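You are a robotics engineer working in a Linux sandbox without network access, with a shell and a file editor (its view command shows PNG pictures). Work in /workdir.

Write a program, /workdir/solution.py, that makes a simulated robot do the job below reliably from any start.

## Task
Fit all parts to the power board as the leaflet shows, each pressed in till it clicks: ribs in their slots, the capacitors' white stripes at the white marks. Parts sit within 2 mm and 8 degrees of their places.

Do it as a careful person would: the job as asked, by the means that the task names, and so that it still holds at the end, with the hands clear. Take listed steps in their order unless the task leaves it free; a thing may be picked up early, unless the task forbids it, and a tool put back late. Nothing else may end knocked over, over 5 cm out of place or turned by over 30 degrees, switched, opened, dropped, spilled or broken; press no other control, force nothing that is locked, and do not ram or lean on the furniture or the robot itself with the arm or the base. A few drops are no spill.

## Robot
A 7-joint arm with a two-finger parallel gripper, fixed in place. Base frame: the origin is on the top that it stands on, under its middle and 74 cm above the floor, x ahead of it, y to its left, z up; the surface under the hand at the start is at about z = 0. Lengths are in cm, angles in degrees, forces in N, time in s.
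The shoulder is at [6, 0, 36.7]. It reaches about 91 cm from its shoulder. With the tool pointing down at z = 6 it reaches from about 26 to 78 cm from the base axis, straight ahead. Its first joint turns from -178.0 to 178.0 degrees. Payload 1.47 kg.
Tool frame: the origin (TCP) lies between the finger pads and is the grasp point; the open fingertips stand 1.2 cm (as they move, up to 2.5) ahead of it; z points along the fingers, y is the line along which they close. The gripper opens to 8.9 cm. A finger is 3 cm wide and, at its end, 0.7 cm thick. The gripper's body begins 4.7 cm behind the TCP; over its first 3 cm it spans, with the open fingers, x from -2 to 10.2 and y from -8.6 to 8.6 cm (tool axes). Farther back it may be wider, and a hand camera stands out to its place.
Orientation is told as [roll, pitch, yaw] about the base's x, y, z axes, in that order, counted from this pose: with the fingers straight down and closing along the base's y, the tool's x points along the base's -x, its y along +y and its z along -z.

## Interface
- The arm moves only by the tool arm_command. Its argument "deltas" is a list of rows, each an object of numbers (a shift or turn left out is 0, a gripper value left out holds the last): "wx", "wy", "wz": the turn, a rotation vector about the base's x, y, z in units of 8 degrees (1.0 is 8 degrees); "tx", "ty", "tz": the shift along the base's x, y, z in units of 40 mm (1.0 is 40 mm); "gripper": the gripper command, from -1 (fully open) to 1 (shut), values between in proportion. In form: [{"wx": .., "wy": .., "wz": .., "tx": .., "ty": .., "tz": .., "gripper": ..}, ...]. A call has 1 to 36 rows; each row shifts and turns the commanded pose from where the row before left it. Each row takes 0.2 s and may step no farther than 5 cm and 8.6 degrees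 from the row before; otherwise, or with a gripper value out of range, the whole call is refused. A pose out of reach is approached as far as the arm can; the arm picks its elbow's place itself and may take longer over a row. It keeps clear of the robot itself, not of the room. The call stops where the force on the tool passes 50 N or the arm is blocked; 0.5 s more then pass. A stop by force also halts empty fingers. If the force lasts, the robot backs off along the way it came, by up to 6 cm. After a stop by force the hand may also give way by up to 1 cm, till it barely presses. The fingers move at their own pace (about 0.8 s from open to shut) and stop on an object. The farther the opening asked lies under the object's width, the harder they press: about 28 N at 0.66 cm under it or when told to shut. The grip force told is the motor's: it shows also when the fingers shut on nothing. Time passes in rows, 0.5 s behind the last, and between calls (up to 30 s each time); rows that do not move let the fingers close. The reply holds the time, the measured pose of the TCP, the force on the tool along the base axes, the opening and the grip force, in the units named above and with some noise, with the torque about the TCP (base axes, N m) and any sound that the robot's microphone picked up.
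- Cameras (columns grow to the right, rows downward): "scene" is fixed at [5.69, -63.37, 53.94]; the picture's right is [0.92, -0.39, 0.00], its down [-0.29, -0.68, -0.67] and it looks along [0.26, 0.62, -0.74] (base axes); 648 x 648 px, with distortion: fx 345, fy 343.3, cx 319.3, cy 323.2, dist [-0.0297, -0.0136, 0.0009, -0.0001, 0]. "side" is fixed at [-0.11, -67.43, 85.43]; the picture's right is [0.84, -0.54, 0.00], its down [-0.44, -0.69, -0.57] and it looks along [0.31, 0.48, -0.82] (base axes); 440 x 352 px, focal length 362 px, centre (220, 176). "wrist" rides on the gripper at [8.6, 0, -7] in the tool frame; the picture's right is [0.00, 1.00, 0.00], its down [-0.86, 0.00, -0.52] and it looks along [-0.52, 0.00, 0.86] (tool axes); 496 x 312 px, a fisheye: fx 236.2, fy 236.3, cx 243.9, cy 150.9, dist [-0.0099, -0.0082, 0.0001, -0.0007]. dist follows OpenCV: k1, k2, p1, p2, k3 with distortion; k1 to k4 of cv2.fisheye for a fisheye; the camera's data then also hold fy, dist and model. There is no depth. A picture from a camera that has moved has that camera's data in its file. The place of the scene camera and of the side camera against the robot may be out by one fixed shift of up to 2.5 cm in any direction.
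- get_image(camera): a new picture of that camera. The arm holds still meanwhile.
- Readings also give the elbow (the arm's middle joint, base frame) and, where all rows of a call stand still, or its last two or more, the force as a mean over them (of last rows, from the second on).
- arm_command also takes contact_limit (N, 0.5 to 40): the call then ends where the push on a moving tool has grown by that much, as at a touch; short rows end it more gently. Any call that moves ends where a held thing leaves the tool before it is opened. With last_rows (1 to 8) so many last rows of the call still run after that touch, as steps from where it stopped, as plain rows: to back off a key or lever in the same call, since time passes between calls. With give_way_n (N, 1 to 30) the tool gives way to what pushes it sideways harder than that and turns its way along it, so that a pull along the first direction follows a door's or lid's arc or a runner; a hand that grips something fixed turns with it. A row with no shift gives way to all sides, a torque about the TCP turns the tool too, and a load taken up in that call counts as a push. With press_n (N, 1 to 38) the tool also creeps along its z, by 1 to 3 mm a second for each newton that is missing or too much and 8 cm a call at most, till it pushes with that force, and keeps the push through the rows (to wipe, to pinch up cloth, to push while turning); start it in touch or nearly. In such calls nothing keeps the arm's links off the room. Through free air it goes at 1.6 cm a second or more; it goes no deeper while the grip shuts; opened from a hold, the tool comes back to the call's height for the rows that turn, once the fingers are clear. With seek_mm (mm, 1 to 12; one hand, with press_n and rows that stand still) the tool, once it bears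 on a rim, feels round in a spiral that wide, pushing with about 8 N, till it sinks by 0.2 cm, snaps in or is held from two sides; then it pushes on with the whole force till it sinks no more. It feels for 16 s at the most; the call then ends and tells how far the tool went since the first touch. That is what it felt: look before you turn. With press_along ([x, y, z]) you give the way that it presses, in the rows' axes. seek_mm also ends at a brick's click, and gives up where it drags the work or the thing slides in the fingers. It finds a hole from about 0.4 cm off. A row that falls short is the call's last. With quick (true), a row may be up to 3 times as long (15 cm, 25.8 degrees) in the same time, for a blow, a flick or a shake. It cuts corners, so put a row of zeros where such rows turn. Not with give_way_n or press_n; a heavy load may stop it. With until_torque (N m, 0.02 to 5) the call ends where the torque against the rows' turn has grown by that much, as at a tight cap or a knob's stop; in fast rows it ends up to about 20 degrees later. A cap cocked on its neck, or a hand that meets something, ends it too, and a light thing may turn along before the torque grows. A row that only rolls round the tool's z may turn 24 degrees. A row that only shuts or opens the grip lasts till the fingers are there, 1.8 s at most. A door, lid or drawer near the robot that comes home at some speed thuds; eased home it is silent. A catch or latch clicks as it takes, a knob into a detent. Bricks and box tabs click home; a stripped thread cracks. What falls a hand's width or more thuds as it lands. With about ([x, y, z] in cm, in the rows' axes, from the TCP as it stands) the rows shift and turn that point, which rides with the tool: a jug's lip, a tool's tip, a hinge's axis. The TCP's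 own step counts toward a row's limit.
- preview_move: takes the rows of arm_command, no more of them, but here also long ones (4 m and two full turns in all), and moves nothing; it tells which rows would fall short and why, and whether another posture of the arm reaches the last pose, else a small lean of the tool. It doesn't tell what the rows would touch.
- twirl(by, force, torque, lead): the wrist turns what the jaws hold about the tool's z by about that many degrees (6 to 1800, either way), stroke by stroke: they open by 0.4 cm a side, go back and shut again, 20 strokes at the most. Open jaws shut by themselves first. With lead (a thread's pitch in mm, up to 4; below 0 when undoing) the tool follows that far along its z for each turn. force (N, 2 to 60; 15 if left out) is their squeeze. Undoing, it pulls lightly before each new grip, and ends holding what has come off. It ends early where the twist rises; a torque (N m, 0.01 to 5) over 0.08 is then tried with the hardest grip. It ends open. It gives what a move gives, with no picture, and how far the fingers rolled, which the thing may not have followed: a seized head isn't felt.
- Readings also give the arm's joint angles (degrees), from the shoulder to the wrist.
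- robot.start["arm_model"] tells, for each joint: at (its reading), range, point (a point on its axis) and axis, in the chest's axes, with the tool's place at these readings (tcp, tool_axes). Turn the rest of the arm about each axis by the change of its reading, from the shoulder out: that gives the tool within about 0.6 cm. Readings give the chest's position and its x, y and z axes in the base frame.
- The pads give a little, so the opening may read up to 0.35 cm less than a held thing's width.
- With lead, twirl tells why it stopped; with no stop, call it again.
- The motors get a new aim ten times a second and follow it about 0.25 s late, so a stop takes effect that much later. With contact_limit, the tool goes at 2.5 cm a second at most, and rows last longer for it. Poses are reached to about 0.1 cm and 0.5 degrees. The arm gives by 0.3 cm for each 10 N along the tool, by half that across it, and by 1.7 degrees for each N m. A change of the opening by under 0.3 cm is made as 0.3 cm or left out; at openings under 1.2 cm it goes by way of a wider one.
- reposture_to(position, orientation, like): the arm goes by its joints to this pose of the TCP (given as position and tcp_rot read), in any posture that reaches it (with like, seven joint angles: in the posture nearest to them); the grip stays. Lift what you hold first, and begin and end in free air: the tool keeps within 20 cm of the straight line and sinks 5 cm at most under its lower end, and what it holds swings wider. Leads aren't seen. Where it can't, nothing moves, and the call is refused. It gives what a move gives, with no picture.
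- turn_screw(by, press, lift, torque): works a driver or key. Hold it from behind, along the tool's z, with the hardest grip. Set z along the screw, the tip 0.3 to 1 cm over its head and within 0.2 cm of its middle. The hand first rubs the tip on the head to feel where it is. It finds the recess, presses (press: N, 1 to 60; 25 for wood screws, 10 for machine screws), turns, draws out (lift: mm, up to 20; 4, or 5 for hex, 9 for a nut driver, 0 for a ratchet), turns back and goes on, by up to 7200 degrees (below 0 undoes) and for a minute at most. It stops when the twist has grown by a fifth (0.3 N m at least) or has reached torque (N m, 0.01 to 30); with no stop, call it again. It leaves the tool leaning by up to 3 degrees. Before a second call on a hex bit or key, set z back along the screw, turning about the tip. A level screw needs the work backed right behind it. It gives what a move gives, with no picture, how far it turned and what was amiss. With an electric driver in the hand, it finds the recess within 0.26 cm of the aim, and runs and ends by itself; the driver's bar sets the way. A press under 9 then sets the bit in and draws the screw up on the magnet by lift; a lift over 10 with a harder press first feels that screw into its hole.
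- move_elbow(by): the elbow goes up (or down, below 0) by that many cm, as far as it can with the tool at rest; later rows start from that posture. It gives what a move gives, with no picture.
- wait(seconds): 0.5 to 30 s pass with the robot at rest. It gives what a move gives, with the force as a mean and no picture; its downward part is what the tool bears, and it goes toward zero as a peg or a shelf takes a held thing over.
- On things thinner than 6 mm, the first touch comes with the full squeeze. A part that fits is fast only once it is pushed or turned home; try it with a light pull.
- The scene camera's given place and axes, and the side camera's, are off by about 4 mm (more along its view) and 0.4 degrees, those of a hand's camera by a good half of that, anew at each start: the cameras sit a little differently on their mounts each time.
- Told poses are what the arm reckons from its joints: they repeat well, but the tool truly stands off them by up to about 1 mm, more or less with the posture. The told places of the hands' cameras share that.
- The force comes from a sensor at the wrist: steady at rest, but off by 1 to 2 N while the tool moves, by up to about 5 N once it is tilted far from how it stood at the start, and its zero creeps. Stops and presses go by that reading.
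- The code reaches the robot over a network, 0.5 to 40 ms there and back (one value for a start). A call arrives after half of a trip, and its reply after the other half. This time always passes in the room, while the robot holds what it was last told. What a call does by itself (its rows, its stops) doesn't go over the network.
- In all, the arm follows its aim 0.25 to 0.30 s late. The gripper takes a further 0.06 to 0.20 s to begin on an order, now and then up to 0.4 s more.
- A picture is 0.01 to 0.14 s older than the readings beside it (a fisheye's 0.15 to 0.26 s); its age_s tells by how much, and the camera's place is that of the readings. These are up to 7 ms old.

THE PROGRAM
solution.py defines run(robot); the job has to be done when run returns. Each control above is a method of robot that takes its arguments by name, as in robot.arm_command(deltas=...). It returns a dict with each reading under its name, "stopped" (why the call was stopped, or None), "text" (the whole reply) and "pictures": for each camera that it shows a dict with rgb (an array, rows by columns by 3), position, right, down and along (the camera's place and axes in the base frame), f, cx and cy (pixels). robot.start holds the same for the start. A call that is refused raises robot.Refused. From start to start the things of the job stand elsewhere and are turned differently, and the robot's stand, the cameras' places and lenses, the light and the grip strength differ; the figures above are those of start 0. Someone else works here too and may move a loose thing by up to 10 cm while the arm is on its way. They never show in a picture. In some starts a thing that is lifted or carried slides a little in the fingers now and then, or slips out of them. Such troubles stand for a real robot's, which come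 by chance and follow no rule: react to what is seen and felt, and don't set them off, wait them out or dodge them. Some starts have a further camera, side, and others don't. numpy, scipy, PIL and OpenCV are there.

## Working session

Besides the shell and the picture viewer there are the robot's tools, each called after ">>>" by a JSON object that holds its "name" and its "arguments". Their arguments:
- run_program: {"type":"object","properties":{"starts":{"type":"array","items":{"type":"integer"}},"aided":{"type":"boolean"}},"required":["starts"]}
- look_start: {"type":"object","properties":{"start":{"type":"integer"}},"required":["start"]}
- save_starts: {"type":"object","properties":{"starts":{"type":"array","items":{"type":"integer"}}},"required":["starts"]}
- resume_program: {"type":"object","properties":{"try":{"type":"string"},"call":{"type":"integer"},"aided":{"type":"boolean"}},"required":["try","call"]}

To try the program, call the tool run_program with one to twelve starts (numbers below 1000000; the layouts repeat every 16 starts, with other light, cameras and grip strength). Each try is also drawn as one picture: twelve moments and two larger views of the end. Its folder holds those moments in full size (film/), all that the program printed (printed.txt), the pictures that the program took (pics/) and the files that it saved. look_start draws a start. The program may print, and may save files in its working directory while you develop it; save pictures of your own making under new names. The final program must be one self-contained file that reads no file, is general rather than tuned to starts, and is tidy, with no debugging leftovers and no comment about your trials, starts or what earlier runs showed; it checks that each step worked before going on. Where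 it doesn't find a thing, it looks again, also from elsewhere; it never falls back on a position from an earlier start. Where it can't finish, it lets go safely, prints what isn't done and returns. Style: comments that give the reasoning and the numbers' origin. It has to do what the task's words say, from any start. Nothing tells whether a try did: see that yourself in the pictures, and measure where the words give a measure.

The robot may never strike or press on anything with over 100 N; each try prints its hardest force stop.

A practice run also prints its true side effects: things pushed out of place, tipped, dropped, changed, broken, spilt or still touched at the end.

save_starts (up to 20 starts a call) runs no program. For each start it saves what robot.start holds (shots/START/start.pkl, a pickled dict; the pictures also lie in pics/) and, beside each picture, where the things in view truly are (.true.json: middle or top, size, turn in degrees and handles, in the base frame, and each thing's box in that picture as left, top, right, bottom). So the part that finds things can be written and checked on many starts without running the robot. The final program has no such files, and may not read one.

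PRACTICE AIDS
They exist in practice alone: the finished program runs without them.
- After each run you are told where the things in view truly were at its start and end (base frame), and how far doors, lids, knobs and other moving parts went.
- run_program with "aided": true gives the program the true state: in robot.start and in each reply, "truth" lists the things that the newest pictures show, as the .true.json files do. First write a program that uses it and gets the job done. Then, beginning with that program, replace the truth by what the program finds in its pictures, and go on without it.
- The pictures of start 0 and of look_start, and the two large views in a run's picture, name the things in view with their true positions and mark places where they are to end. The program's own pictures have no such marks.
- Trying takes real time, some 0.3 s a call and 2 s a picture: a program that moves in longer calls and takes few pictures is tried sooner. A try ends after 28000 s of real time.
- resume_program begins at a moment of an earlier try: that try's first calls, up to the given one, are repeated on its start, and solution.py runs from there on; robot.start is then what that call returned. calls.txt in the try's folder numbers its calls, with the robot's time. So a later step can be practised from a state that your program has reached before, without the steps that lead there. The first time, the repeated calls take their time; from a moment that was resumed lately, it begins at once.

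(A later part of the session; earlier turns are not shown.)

```bash
cd /workdir; ls dev dev/src; cat dev/src/00_head.py dev/src/10_models.py
```

```text
dev:
ba.py
boards.pkl
build.py
geo.py
he15.npy
mont.py
sock.pkl
sol.py
src
t1.py
t2.py
t3.py
t4.py
t5.py
t6.py
t7.py
t8.py
t_util.py
truth.pkl
x1.py
x2.py
x3.py
xh.py
xlib.py

dev/src:
00_head.py
10_models.py
20_vision.py
30_arm.py
35_eye.py
40_find.py
"""Fit the fifteen parts to the power board, in the leaflet's order.

Everything is found by laying solid models over the hand camera's pictures. A part that
lies on its side is taken with a leaning hand, stood up, and taken anew from above; then
it is set into its socket by sight and touch and pressed till it clicks.
Lengths are in cm, angles in degrees, forces in N. A pose is a 4 x 4 matrix.
"""
import functools
import itertools

import cv2
import numpy as np
from scipy.spatial.transform import Rotation

X, Y, Z = np.eye(3)
DOWN = np.diag([-1.0, 1.0, -1.0])       # the tool's axes at roll = pitch = yaw = 0


class Trouble(Exception):
    """A step didn't work out; the caller looks again and tries another way."""


# ---------------------------------------------------------------------------- poses

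def turn(axis, degrees):
    """The rotation matrix about a unit axis."""
    return cv2.Rodrigues(np.radians(degrees) * np.asarray(axis, float))[0]


def pose(at=(0, 0, 0), rotation=None, yaw=0.0):
    T = np.eye(4)
    T[:3, :3] = turn(Z, yaw) if rotation is None else rotation
    T[:3, 3] = at
    return T


def inverse(T):
    return pose(-T[:3, :3].T @ T[:3, 3], T[:3, :3].T)


def carry(T, points):
    return np.asarray(points, float) @ T[:3, :3].T + T[:3, 3]


def shifted(T, by):
    return pose(T[:3, 3] + by, T[:3, :3])


def nudged(T, step):
    """T shifted by step[:3] and turned about its own origin by step[3:] (radians)."""
    return pose(T[:3, 3] + step[:3], cv2.Rodrigues(np.asarray(step[3:], float))[0] @ T[:3, :3])


def offset(A, B):
    """The step that nudges B to A."""
    return np.r_[A[:3, 3] - B[:3, 3], Rotation.from_matrix(A[:3, :3] @ B[:3, :3].T).as_rotvec()]


def apart(A, B):
    """Distance and angle between two poses."""
    step = offset(A, B)
    return np.linalg.norm(step[:3]), np.degrees(np.linalg.norm(step[3:]))


def unit(v):
    return v / np.maximum(np.linalg.norm(v, axis=-1, keepdims=True), 1e-9)


def heading(v):
    return np.degrees(np.arctan2(v[1], v[0]))


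def lean(v):
    """The angle between a unit vector and the vertical."""
    return np.degrees(np.arccos(np.clip(v[..., 2], -1, 1)))


def levelled(T):
    return pose(T[:3, 3], yaw=heading(T[:3, 0]))


CORNERS = np.array(list(itertools.product((-1.0, 1.0), repeat=3)))
QUARTER_TURNS = np.round(Rotation.create_group("O").as_matrix())    # the 24 of a cube


# --------------------------------------------------------------------------- models
# The sizes were measured in close pictures of the things. Colours are as the camera
# shows them on a face turned to the light, in a picture where the table reads TABLE.

TABLE = np.array([120.0, 134.0, 152.0])
BLACK, WHITE, METAL = (50, 50, 54), (225, 225, 222), (175, 178, 184)
GREY, RESIST, COPPER = (160, 163, 175), (45, 100, 65), (180, 110, 50)
BLUE, GREEN, RED = (45, 70, 170), (70, 170, 85), (175, 48, 52)
ORANGE, YELLOW = (225, 115, 42), (215, 190, 45)


class Solid:
    """A box or, with a bore, a tube round its own z (a cylinder if the bore is 0)."""

    def __init__(self, T, half, colour, bore=None):
        self.T, self.half, self.colour, self.bore = T, np.array(half, float), colour, bore
        self.turned = not np.allclose(T[:3, :3], np.eye(3))

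    def placed(self, T):
        return Solid(T @ self.T, self.half, self.colour, self.bore)

    def hit(self, origin, rays):
        """For rays (3 x ...) from an origin: how far each goes, and which face it meets."""
        o = [origin[k] - self.T[k, 3] for k in range(3)]
        if self.turned:
            R = self.T[:3, :3].astype(np.float32)
            o = [sum(R[j, k] * o[j] for j in range(3)) for k in range(3)]
            rays = np.tensordot(R.T, rays, 1)
        o = [np.float32(v) for v in o]
        half = self.half.astype(np.float32)
        near, far = [], []
        for k in (range(3) if self.bore is None else (2,)):
            per = 1 / (rays[k] + np.float32(1e-12))
            mid, span = -o[k] * per, half[k] * np.abs(per)
            near.append(mid - span)
            far.append(mid + span)
        if self.bore is None:
            t = np.maximum(np.maximum(near[0], near[1]), near[2])
            met = t < np.minimum(np.minimum(far[0], far[1]), far[2])
            face = np.where(t == near[2], 2, t == near[1])
        else:
            flat = rays[0] ** 2 + rays[1] ** 2 + np.float32(1e-12)
            mid = -(o[0] * rays[0] + o[1] * rays[1]) / flat
            miss = (o[0] * rays[1] - o[1] * rays[0]) ** 2 / flat     # squared, from the axis
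            if np.all(flat < 1e-9):
                mid, miss = near[0], o[0] ** 2 + o[1] ** 2
            outer = np.sqrt(np.maximum(half[0] ** 2 - miss, 0) / flat)
            inner = np.sqrt(np.maximum(np.float32(self.bore) ** 2 - miss, 0) / flat)
            t = np.maximum(near[0], mid - outer)
            in_bore = np.abs(t - mid) < inner
            face = np.where(in_bore, 1, 2 * (t == near[0]))
            t = np.where(in_bore, mid + inner, t)
            met = t < np.minimum(far[0], mid + outer)
        return np.where(met & (t > 0), t, np.float32(np.inf)), face


def box(x, y, z, colour):
    """A box; each extent is a pair (from, to) or half a width about 0."""
    low, high = np.array([(-e, e) if np.isscalar(e) else e for e in (x, y, z)], float).T
    return Solid(pose((low + high) / 2), np.abs(high - low) / 2, colour)


def tube(x, y, z, radius, colour, bore=0.0):
    return Solid(pose((x, y, (z[0] + z[1]) / 2)), (radius, radius, (z[1] - z[0]) / 2), colour, bore)


def moved(solids, T):
    return [s.placed(T) for s in solids]


class Model:
    def __init__(self, solids):
        self.solids = solids
        self.corners = np.array([carry(s.T, CORNERS * s.half) for s in solids])
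        self.colours = np.repeat([s.colour for s in solids], 3, axis=0).astype(np.float32)


class Kind(Model):
    """A kind of part. Its origin is the middle of its body, z is up and a rib is at +y.

    half: half its size. body: the extent in z of what the fingers may hold. hue: the
    colour that gives it away. foot: half the size of what goes into a socket, and how deep
    it goes. rib: the rib's x. twofold: it fits either way round.
    """

    def __init__(self, name, half, body, hue, solids, foot, rib=None, twofold=False):
        super().__init__(solids)
        self.name, self.half, self.body, self.hue = name, np.array(half, float), body, hue
        self.foot, self.depth, self.rib, self.twofold = foot[:2], foot[2], rib, twofold


def capacitor_solids(foot=-2.1, top=2.5, radius=1.5, lid=1.17, stripe=0.48, proud=1.54, tab=0.9):
    return [tube(0, 0, (foot, top - 0.08), radius, BLUE),
            tube(0, 0, (foot, top - 0.01), radius - 0.08, BLUE),
            tube(0, 0, (top - 0.1, top), lid, METAL),
            box(stripe, (-proud, -1.3), (foot + 0.15, top - 0.1), WHITE),
            box(0.4, (-1.45, -tab), (top - 0.1, top + 0.02), WHITE),
            box(0.09, (0.42, 0.58), (-2.5, foot), METAL),
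            box(0.09, (-0.58, -0.42), (-2.5, foot), METAL)]


def choke_solids():
    ring = [tube(0, 0, (-0.4, 0.4), 1.78, COPPER, bore=0.76), tube(0, 0, (-0.72, 0.72), 1.53, COPPER, bore=0.82)]
    pins = [box((x - 0.08, x + 0.08), (y - 0.08, y + 0.08), (-2.4, -2.0), METAL)
            for x in (-1.33, 1.33) for y in (-0.41, 0.41)]
    return [box(1.9, 1.0, (-2.0, -1.13), BLACK), *moved(ring, pose((0, 0, 0.61), turn(X, 90))), *pins]


def relay_solids():
    blades = [box((x - 0.31, x + 0.31), (y - 0.05, y + 0.05), (-1.93, -1.0), METAL)
              for x in (-0.81, 0.81) for y in (-0.6, 0.6)]
    return [box(1.4, 1.2, (-1.02, 1.89), BLACK), box(0.17, (1.1, 1.43), (-0.99, 1.81), WHITE), *blades]


def card_solids(colour):
    """The card, its plug, the chip on its front and the rib on the plug's back."""
    return [box(2.6, 0.1, (-1.1, 2.3), colour), box(2.2, 0.35, (-2.3, -1.1), BLACK),
            box(0.95, (-0.4, 0), (-0.47, 0.73), BLACK), box((-1.35, -1.05), (0.35, 0.55), (-2.3, -1.15), GREY)]


def fuse_solids(colour, foot=-0.5, blade_x=0.72, wide=0.4):
    return [box(1.45, 0.4, (foot, 1.7), colour),
            *[box((x - wide, x + wide), 0.04, (-1.7, foot), METAL) for x in (-blade_x, blade_x)]]


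def terminal_solids(ways, rib=0.16, proud=0.85, rib_top=1.35, screw=0.3, hole=0.0):
    """A terminal block has a screw on top and a wire hole in front for each way, 1.1 apart."""
    solids = [box(0.55 * ways, 0.65, 1.5, GREEN), box(rib, (0.65, proud), (-1.5, rib_top), GREEN)]
    for x in 1.1 * (np.arange(ways) - (ways - 1) / 2):
        solids += [tube(x, 0, (1.4, 1.52), screw, (85, 90, 92)),
                   box((x - 0.28, x + 0.28), (-0.66, -0.6), (hole - 0.3, hole + 0.3), BLACK)]
    return solids


CAPACITOR = Kind("capacitor", (1.5, 1.5, 2.5), (-2.1, 2.5), "blue", capacitor_solids(), (1.5, 1.5, 1.33))
CHOKE = Kind("ring choke", (1.9, 1.0, 2.4), (-2.0, 2.4), "copper", choke_solids(), (1.9, 1.0, 1.07),
             twofold=True)
RELAY = Kind("relay", (1.4, 1.2, 1.9), (-1.1, 1.9), "black", relay_solids(), (1.4, 1.2, 1.65), rib=0.0)
CONTROL, DRIVER = (Kind(name, (2.6, 0.35, 2.3), (-1.5, 2.3), hue, card_solids(colour), (2.2, 0.35, 0.9), rib=-1.2)
                   for name, hue, colour in (("control card", "blue", BLUE), ("driver card", "red", RED)))
FUSE_20, FUSE_40 = (Kind(name, (1.45, 0.4, 1.7), (-0.5, 1.7), hue, fuse_solids(colour), (1.45, 0.4, 1.86), twofold=True)
                    for name, hue, colour in (("yellow fuse", "yellow", YELLOW), ("orange fuse", "copper", ORANGE)))
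SHORT, LONG = (Kind(name, (0.55 * ways, 0.65, 1.5), (-1.5, 1.5), "green", terminal_solids(ways),
                    (0.55 * ways, 0.65, 1.08), rib=0.0)
               for name, ways in (("short terminal block", 2), ("long terminal block", 3)))


class Socket:
    """A socket of the board or a nest of a kitting block; floor is its pose in their frame.

    Its walls are 0.2 thick and leave 0.08 of play each side.
    """

    def __init__(self, kind, floor, colour, fitted=True):
        self.kind, self.floor = kind, floor
        # The pose of a part that is home: in the board its foot goes 0.14 under the top.
        self.seat = floor @ pose((0, 0, kind.half[2] - 0.14 * fitted))
        (a, b), z = np.add(kind.foot, 0.08), (0, kind.depth)
        if kind is CAPACITOR:
            solids = [tube(0, 0, z, a + 0.27, colour, bore=a - 0.02)]
            hull, shade = tube(0, 0, z, a + 0.27, colour), tube(0, 0, (0, 0.02), a, colour)
            marks = [box(0.48, (-1.87, -1.61), (0, z[1] + 0.02), WHITE), box(0.5, (-2.46, -1.94), 0.01, WHITE)]
        else:
            backs = [a] if kind.rib is None else [(-a, kind.rib - 0.21), (kind.rib + 0.21, a)]
            solids = [box((s * a, s * (a + 0.2)), b + 0.2, z, colour) for s in (-1, 1)]
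            solids += [box(a, (-b - 0.2, -b), z, colour)] + [box(x, (b, b + 0.2), z, colour) for x in backs]
            hull, shade = box(a + 0.2, b + 0.2, z, colour), box(a, b, 0.02, colour)
            marks = [box(a, b, 0.02, BLACK)]
            marks += [box((x - 0.25, x + 0.25), 0.1, 0.05, METAL) for x in (-0.46 * a, 0.46 * a)]
        self.solids = moved(solids + (marks if fitted else [shade]), floor)
        self.hull = hull.placed(floor)


class Fixture(Model):
    """The board or a kitting block. Its origin is on the table, under its middle."""

    def __init__(self, name, frame, sockets):
        super().__init__(frame + [solid for socket in sockets for solid in socket.solids])
        self.name, self.frame, self.sockets = name, frame, sockets
        self.hull = frame + [socket.hull for socket in sockets]


def on_board(kind, x, y, colour):
    return Socket(kind, pose((x, y, 2.54)), colour)


def on_block(kind, x, y, yaw=0):
    return Socket(kind, pose((x, y, 0.9), yaw=yaw), GREY, fitted=False)


# The board as the leaflet draws it, capacitors at the back, its sockets in the leaflet's order.
BOARD = Fixture("board", [box(13.4, 8.1, (0, 0.75), METAL), box(12, 7.3, (2.3, 2.54), RESIST),
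                          box((-12.95, -11.5), 8.1, (2.3, 2.78), METAL), box((11.5, 12.95), 8.1, (2.3, 2.78), METAL)],
                [*[on_board(CAPACITOR, x, 4.8, BLACK) for x in (-9.2, -5.0, -0.8, 3.4)],
                 on_board(CHOKE, 8.6, 4.8, WHITE),
                 on_board(RELAY, -8.8, -0.2, BLACK), on_board(RELAY, -4.4, -0.2, BLACK),
                 on_board(CONTROL, 1.4, -0.2, WHITE), on_board(DRIVER, 8.0, -0.2, WHITE),
                 on_board(FUSE_20, -4.4, -3.2, BLACK), on_board(FUSE_40, -9.2, -3.2, BLACK),
                 on_board(FUSE_40, -9.2, -5.9, BLACK), on_board(FUSE_40, -4.4, -5.9, BLACK),
                 on_board(SHORT, 2.2, -4.4, GREEN), on_board(LONG, 8.0, -4.4, GREEN)])
PLATE = box(6.6, 9.2, (0, 0.9), GREY)
RING_BLOCK = Fixture("block with the ring nests", [PLATE],
                     [*[on_block(CAPACITOR, x, y) for x, y in ((-4.2, 6.2), (0, 6.2), (4.2, 6.2), (-4.2, 0))],
                      on_block(CHOKE, 2.15, 0), on_block(RELAY, -2.95, -5.95), on_block(RELAY, 2.95, -5.95, 90)])
CARD_BLOCK = Fixture("block with the cards", [PLATE],
                     [on_block(DRIVER, -3.2, 6.2), on_block(CONTROL, 3.2, 6.2), on_block(FUSE_20, 3.2, 1.9),
                      *[on_block(FUSE_40, x, y) for x, y in ((-3.2, 1.9), (-3.2, -2.2), (3.2, -2.2))],
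                      on_block(LONG, -3.2, -6.4), on_block(SHORT, 3.2, -6.4)])
```

```bash
cd /workdir; cat dev/src/20_vision.py
```

```text
# --------------------------------------------------------------------------- vision

def blur(image, sigma):
    return cv2.GaussianBlur(image, (0, 0), sigma)


def grow(mask, pixels):
    size = 2 * int(round(pixels)) + 1
    return cv2.dilate(mask.astype(np.uint8), cv2.getStructuringElement(cv2.MORPH_ELLIPSE, (size, size))) > 0


def fill(image, known, sigma):
    """The image carried on smoothly from its known pixels into the others."""
    known = known.astype(np.float32)
    total, weight = 1e-9 * TABLE.astype(np.float32), 1e-9
    for scale, share in ((1, 1), (3, 1e-2), (8, 1e-4)):
        total = total + share * blur(image * known[..., None], sigma * scale)
        weight = weight + share * blur(known, sigma * scale)[..., None]
    return total / weight


def hue_mask(image, hue):
    """The pixels that show a part's colour; the limits lie midway to the table's."""
    r, g, b = np.moveaxis(image + 8, -1, 0)
    if hue == "blue":
        return (b > 1.65 * g) & (b > 1.9 * r)
    if hue == "green":
        return (g > 1.4 * r) & (g > 1.3 * b) & (g > 50)
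    if hue == "copper":
        return (r > 1.8 * b) & (r > 1.25 * g) & (g > 1.15 * b)
    if hue == "yellow":
        return (g > 1.8 * b) & (r < 1.3 * g) & (r > 0.9 * g)
    if hue == "red":
        return (r > 1.8 * g) & (g < 1.15 * b)
    return (np.maximum(np.maximum(r, g), b) < 80) & (b < 1.25 * r) & (g < 1.2 * r) & (r < 1.3 * b)


class View:
    """A picture with its camera. mount corrects the told place of the hand's camera."""

    def __init__(self, picture, mount=np.eye(4), gain=1.0):
        axes = np.array([picture["right"], picture["down"], picture["along"]], float).T
        self.told = pose(picture["position"], Rotation.from_matrix(axes).as_matrix())
        self.T = self.told @ mount
        self.rgb = picture["rgb"]
        self.gain = gain
        self.focal = np.array([picture["f"], picture.get("fy", picture["f"])])
        self.centre = np.array([picture["cx"], picture["cy"]])
        self.fisheye = picture.get("model") == "fisheye"
        self.k = np.array(picture.get("dist", np.zeros(5)), float)
        self.hand = []      # the hand's solids, in the base frame

    @property
    def image(self):
        return self.rgb * np.float32(self.gain)

    def stretch(self, square):
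        """The lens's radial distortion (its tangential terms stay under half a pixel)."""
        terms = self.k[:4] if self.fisheye else self.k[[0, 1, 4]]
        return np.polyval(np.r_[terms[::-1], 1], square)

    def project(self, points):
        p = (np.asarray(points) - self.T[:3, 3]) @ self.T[:3, :3]
        side = np.maximum(np.hypot(p[..., 0], p[..., 1]), 1e-9)
        angle = np.arctan2(side, p[..., 2])
        radius = np.minimum(angle, 1.5) if self.fisheye else np.tan(np.minimum(angle, 1.0))
        return p[..., :2] * (radius * self.stretch(radius ** 2) / side)[..., None] * self.focal + self.centre

    def rays(self, u, v):
        """Unit rays through pixels, in the base frame."""
        x, y = (u - self.centre[0]) / self.focal[0], (v - self.centre[1]) / self.focal[1]
        seen = radius = np.maximum(np.hypot(x, y), 1e-9)
        for _ in range(3):
            radius = seen / self.stretch(radius ** 2)
        angle = radius if self.fisheye else np.arctan(radius)
        side = np.sin(angle) / seen
        return np.stack([x * side, y * side, np.cos(angle)], -1) @ self.T[:3, :3].T

    def inside(self, uv, border=2):
        """Whether pixels lie in the picture; the fisheye's goes black 1 radian off its axis."""
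        height, width = self.rgb.shape[:2]
        ok = np.all((uv >= border) & (uv <= np.array([width, height]) - 1 - border), -1)
        off_axis = np.linalg.norm((uv - self.centre) / self.focal, axis=-1)
        return ok & (off_axis < (0.97 if self.fisheye else 1.3))


class Patch:
    """A window of a view round some points, in cells of `step` pixels with `fine` rays a side."""

    def __init__(self, view, points=None, margin=0, step=1, fine=1):
        self.view, self.step, self.fine = view, step, fine
        size = np.array(view.rgb.shape[1::-1])
        uv = np.array([0 * size, size]) if points is None else view.project(points.reshape(-1, 3))
        self.low = np.clip(uv.min(0) - margin, 0, size - 4 * step).astype(int)
        cells = np.maximum((np.minimum(uv.max(0) + margin, size) - self.low) // step, 4).astype(int)
        (u0, v0), (u1, v1) = self.low, self.low + cells * step
        self.size = tuple(cells)
        self.image = self.shrink(view.rgb[v0:v1, u0:u1] * np.float32(view.gain))
        self.origin = view.T[:3, 3]
        grid = self.grid(1)
        self.valid = view.inside(np.stack(grid, -1))
        self.centre_rays = view.rays(*grid)
        rays = view.rays(*self.grid(fine)) if fine > 1 else self.centre_rays
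        self.rays = np.ascontiguousarray(np.moveaxis(rays, -1, 0), np.float32)

    def grid(self, fine):
        return np.meshgrid(*[low - 0.5 + (np.arange(n * fine) + 0.5) * self.step / fine
                             for low, n in zip(self.low, self.size)])

    def shrink(self, image):
        return cv2.resize(image, self.size, interpolation=cv2.INTER_AREA)

    def render(self, model, T):
        """The depth of the model along each ray, and the number of the face met (-1: none)."""
        back = inverse(T)
        origin = carry(back, self.origin)
        rays = np.tensordot(back[:3, :3].astype(np.float32), self.rays, 1)
        uv = (self.view.project(carry(T, model.corners)) - self.low + 0.5) * self.fine / self.step
        low, high = uv.min(1), uv.max(1)
        bulge = 1 + 0.1 * (high - low).max(1, keepdims=True)    # the lens bends long edges
        windows = np.maximum(np.hstack([low - bulge, high + bulge]), 0).astype(int)
        depth = np.full(rays.shape[1:], np.inf, np.float32)
        faces = np.full(rays.shape[1:], -1)
        for n, (solid, (u0, v0, u1, v1)) in enumerate(zip(model.solids, windows)):
            so_far = depth[v0:v1, u0:u1]
            if so_far.size:
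                t, face = solid.hit(origin, rays[:, v0:v1, u0:u1])
                nearer = t < so_far
                np.copyto(so_far, t, where=nearer)
                np.copyto(faces[v0:v1, u0:u1], face + 3 * n, where=nearer)
        return depth, faces

    def nearest(self, depth):
        """The least depth in each cell."""
        if self.fine == 1:
            return depth
        return cv2.erode(depth, np.ones((self.fine, self.fine), np.uint8), anchor=(0, 0))[::self.fine, ::self.fine]

    def depth_of(self, solids):
        if not solids:
            return np.full(self.valid.shape, np.inf, np.float32)
        return self.nearest(self.render(Model(solids), np.eye(4))[0])


class Match(Patch):
    """A patch made ready for laying a model over it near the pose T.

    others: solids that may hide it. slack: how far (cm) it may be from T.
    """

    def __init__(self, view, model, T, others=(), step=1, fine=1, slack=0.3):
        self.range = np.linalg.norm(T[:3, 3] - view.T[:3, 3])
        self.cell = step * self.range / view.focal[0]       # cm to a cell, at the thing
        super().__init__(view, carry(T, model.corners), step * (4 + slack / self.cell), step, fine)
        self.model = model
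        self.front = cv2.erode(self.depth_of(list(others)), np.ones((3, 3), np.uint8))
        self.valid &= ~grow(np.isfinite(self.depth_of(view.hand)), 2 / step)
        # What lies behind the thing is guessed from round it, but never from its own colour.
        covered = np.isfinite(self.nearest(self.render(model, T)[0]))
        if isinstance(model, Kind):
            coloured = hue_mask(self.image, model.hue) & (np.isinf(self.front) | covered)
            covered |= coloured & grow(covered, 1 + 2 * slack / self.cell)
        covered = grow(covered, max(1, 2 / step))
        self.behind = np.where(covered[..., None], fill(self.image, ~covered & self.valid, 1.5), self.image)
        # How many cells a ray's turn moves its picture, to the right and downward.
        r = self.centre_rays
        down, right = np.gradient(r, axis=0), np.gradient(r, axis=1)
        self.per_turn = [n / np.sum(n * d, -1, keepdims=True)
                         for n, d in ((np.cross(down, r), right), (np.cross(right, r), down))]

    def paint(self, faces):
        """The picture that the model would give, each face as bright as it is seen to be."""
        nominal = self.model.colours
        colours = np.vstack([0.75 * nominal, np.zeros((1, 3), np.float32)])
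        on = faces >= 0
        which = faces[on]
        rows, columns = np.nonzero(on)
        rows, columns = rows // self.fine, columns // self.fine
        seen = self.visible[rows, columns].astype(np.float32)
        count = np.bincount(which, seen, len(nominal))[:, None] + 0.5 * self.fine ** 2
        rest = self.behind * (1 - self.shrink(on.astype(np.float32)))[..., None]
        softness = 0.8 / self.step      # the lens's own blur is about 0.8 pixels
        for _ in range(2):
            left = (self.image - blur(self.shrink(colours[faces]) + rest, softness))[rows, columns]
            change = np.stack([np.bincount(which, left[:, c] * seen, len(nominal)) for c in range(3)], 1)
            wanted = colours[:-1] + change / count
            # Shade and sheen change a face's brightness and pale it, but leave its hue.
            bright = np.clip(np.sum(wanted * nominal, 1) / np.sum(nominal ** 2, 1), 0.35, 1.5)[:, None]
            colours[:-1] = np.clip(wanted, bright * nominal - 18, bright * nominal + 24)
        return blur(self.shrink(colours[faces]) + rest, softness)

    def compare(self, T, soften=0.0, edges_only=False):
        """Gauss-Newton terms (H, g) for nudging T, what the model leaves unexplained, and
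        what would be left with no model."""
        depth, faces = self.render(self.model, T)
        depth = self.nearest(depth)
        reach = 2 * int(2.5 + 2 * soften) + 1
        depth = np.where(np.isfinite(depth), depth, cv2.erode(depth, np.ones((reach, reach), np.uint8)))
        self.visible = self.valid & (self.front > np.minimum(depth, 1e3) - 0.15) | self.valid & np.isinf(depth)
        painted = self.paint(faces)
        error = (self.image - painted) * self.visible[..., None]
        hidden = self.valid & ~self.visible
        bare = self.misfit(self.image - self.behind)
        left = np.sum(np.where(hidden, bare, self.misfit(error)))
        if soften:
            error, painted = blur(error, soften), blur(painted, soften)
        if edges_only:
            error = error - blur(error, 3 + 2 * soften)
        slopes = [cv2.Sobel(painted, -1, *order, ksize=1, scale=0.5) for order in ((1, 0), (0, 1))]
        use = self.visible & np.isfinite(depth) & (np.sum(slopes[0] ** 2 + slopes[1] ** 2, -1) > 4)
        error, far = error[use], depth[use][:, None]
        arm = self.origin + self.centre_rays[use] * far - T[:3, 3]
        flows = [np.hstack([d[use], np.cross(arm, d[use])]) / far for d in self.per_turn]
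        weight = 1 / (1 + np.sum(error ** 2, 1) / (3 * 30.0 ** 2))
        J = -sum(s[use][:, :, None] * f[:, None, :] for s, f in zip(slopes, flows)).reshape(-1, 6)
        # Neighbouring cells err alike, so each counts as if its noise were 60 levels.
        weighted = J.T * np.repeat(weight, 3) / 60.0 ** 2
        area = self.cell ** 2
        return weighted @ J, weighted @ error.ravel(), left * area, np.sum(bare * self.valid) * area

    @staticmethod
    def misfit(error):
        """0 to 1 for each cell: half at an error of 30 levels."""
        square = np.mean(error ** 2, -1)
        return square / (square + 30.0 ** 2)


class Fit:
    """A pose with its information matrix; left and bare are areas in square cm."""

    def __init__(self, T, H, left, bare):
        self.T, self.H, self.left, self.bare = T, H, left, bare

    @property
    def share(self):
        """The share of what differs from the background that the model doesn't explain."""
        return (self.left + 0.1) / (self.bare + 0.1)


def belief(sigmas, axes=np.eye(3)):
    """The information matrix of standard errors (3 in cm, 3 in degrees) along given axes."""
    both = np.kron(np.eye(2), axes)
    return both @ np.diag(1 / np.r_[sigmas[:3], np.radians(sigmas[3:])] ** 2) @ both.T


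def align(matches, T, softens, prior=None, edges_only=False):
    """Nudge T till the model lies over the pictures; prior is (pose, information)."""
    for soften in softens:
        terms = [m.compare(T, soften, edges_only) for m in matches]
        seen, g, left, bare = (sum(t) for t in zip(*terms))
        H = seen + belief([1, 1, 1, 30, 30, 30])
        if prior is not None:
            H, g = H + prior[1], g + prior[1] @ offset(prior[0], T)
        step = np.linalg.solve(H, g)
        T = nudged(T, step / max(1, np.linalg.norm(step[:3]) / 0.8, np.linalg.norm(step[3:]) / 0.35))
    return Fit(T, seen, left, bare)
```

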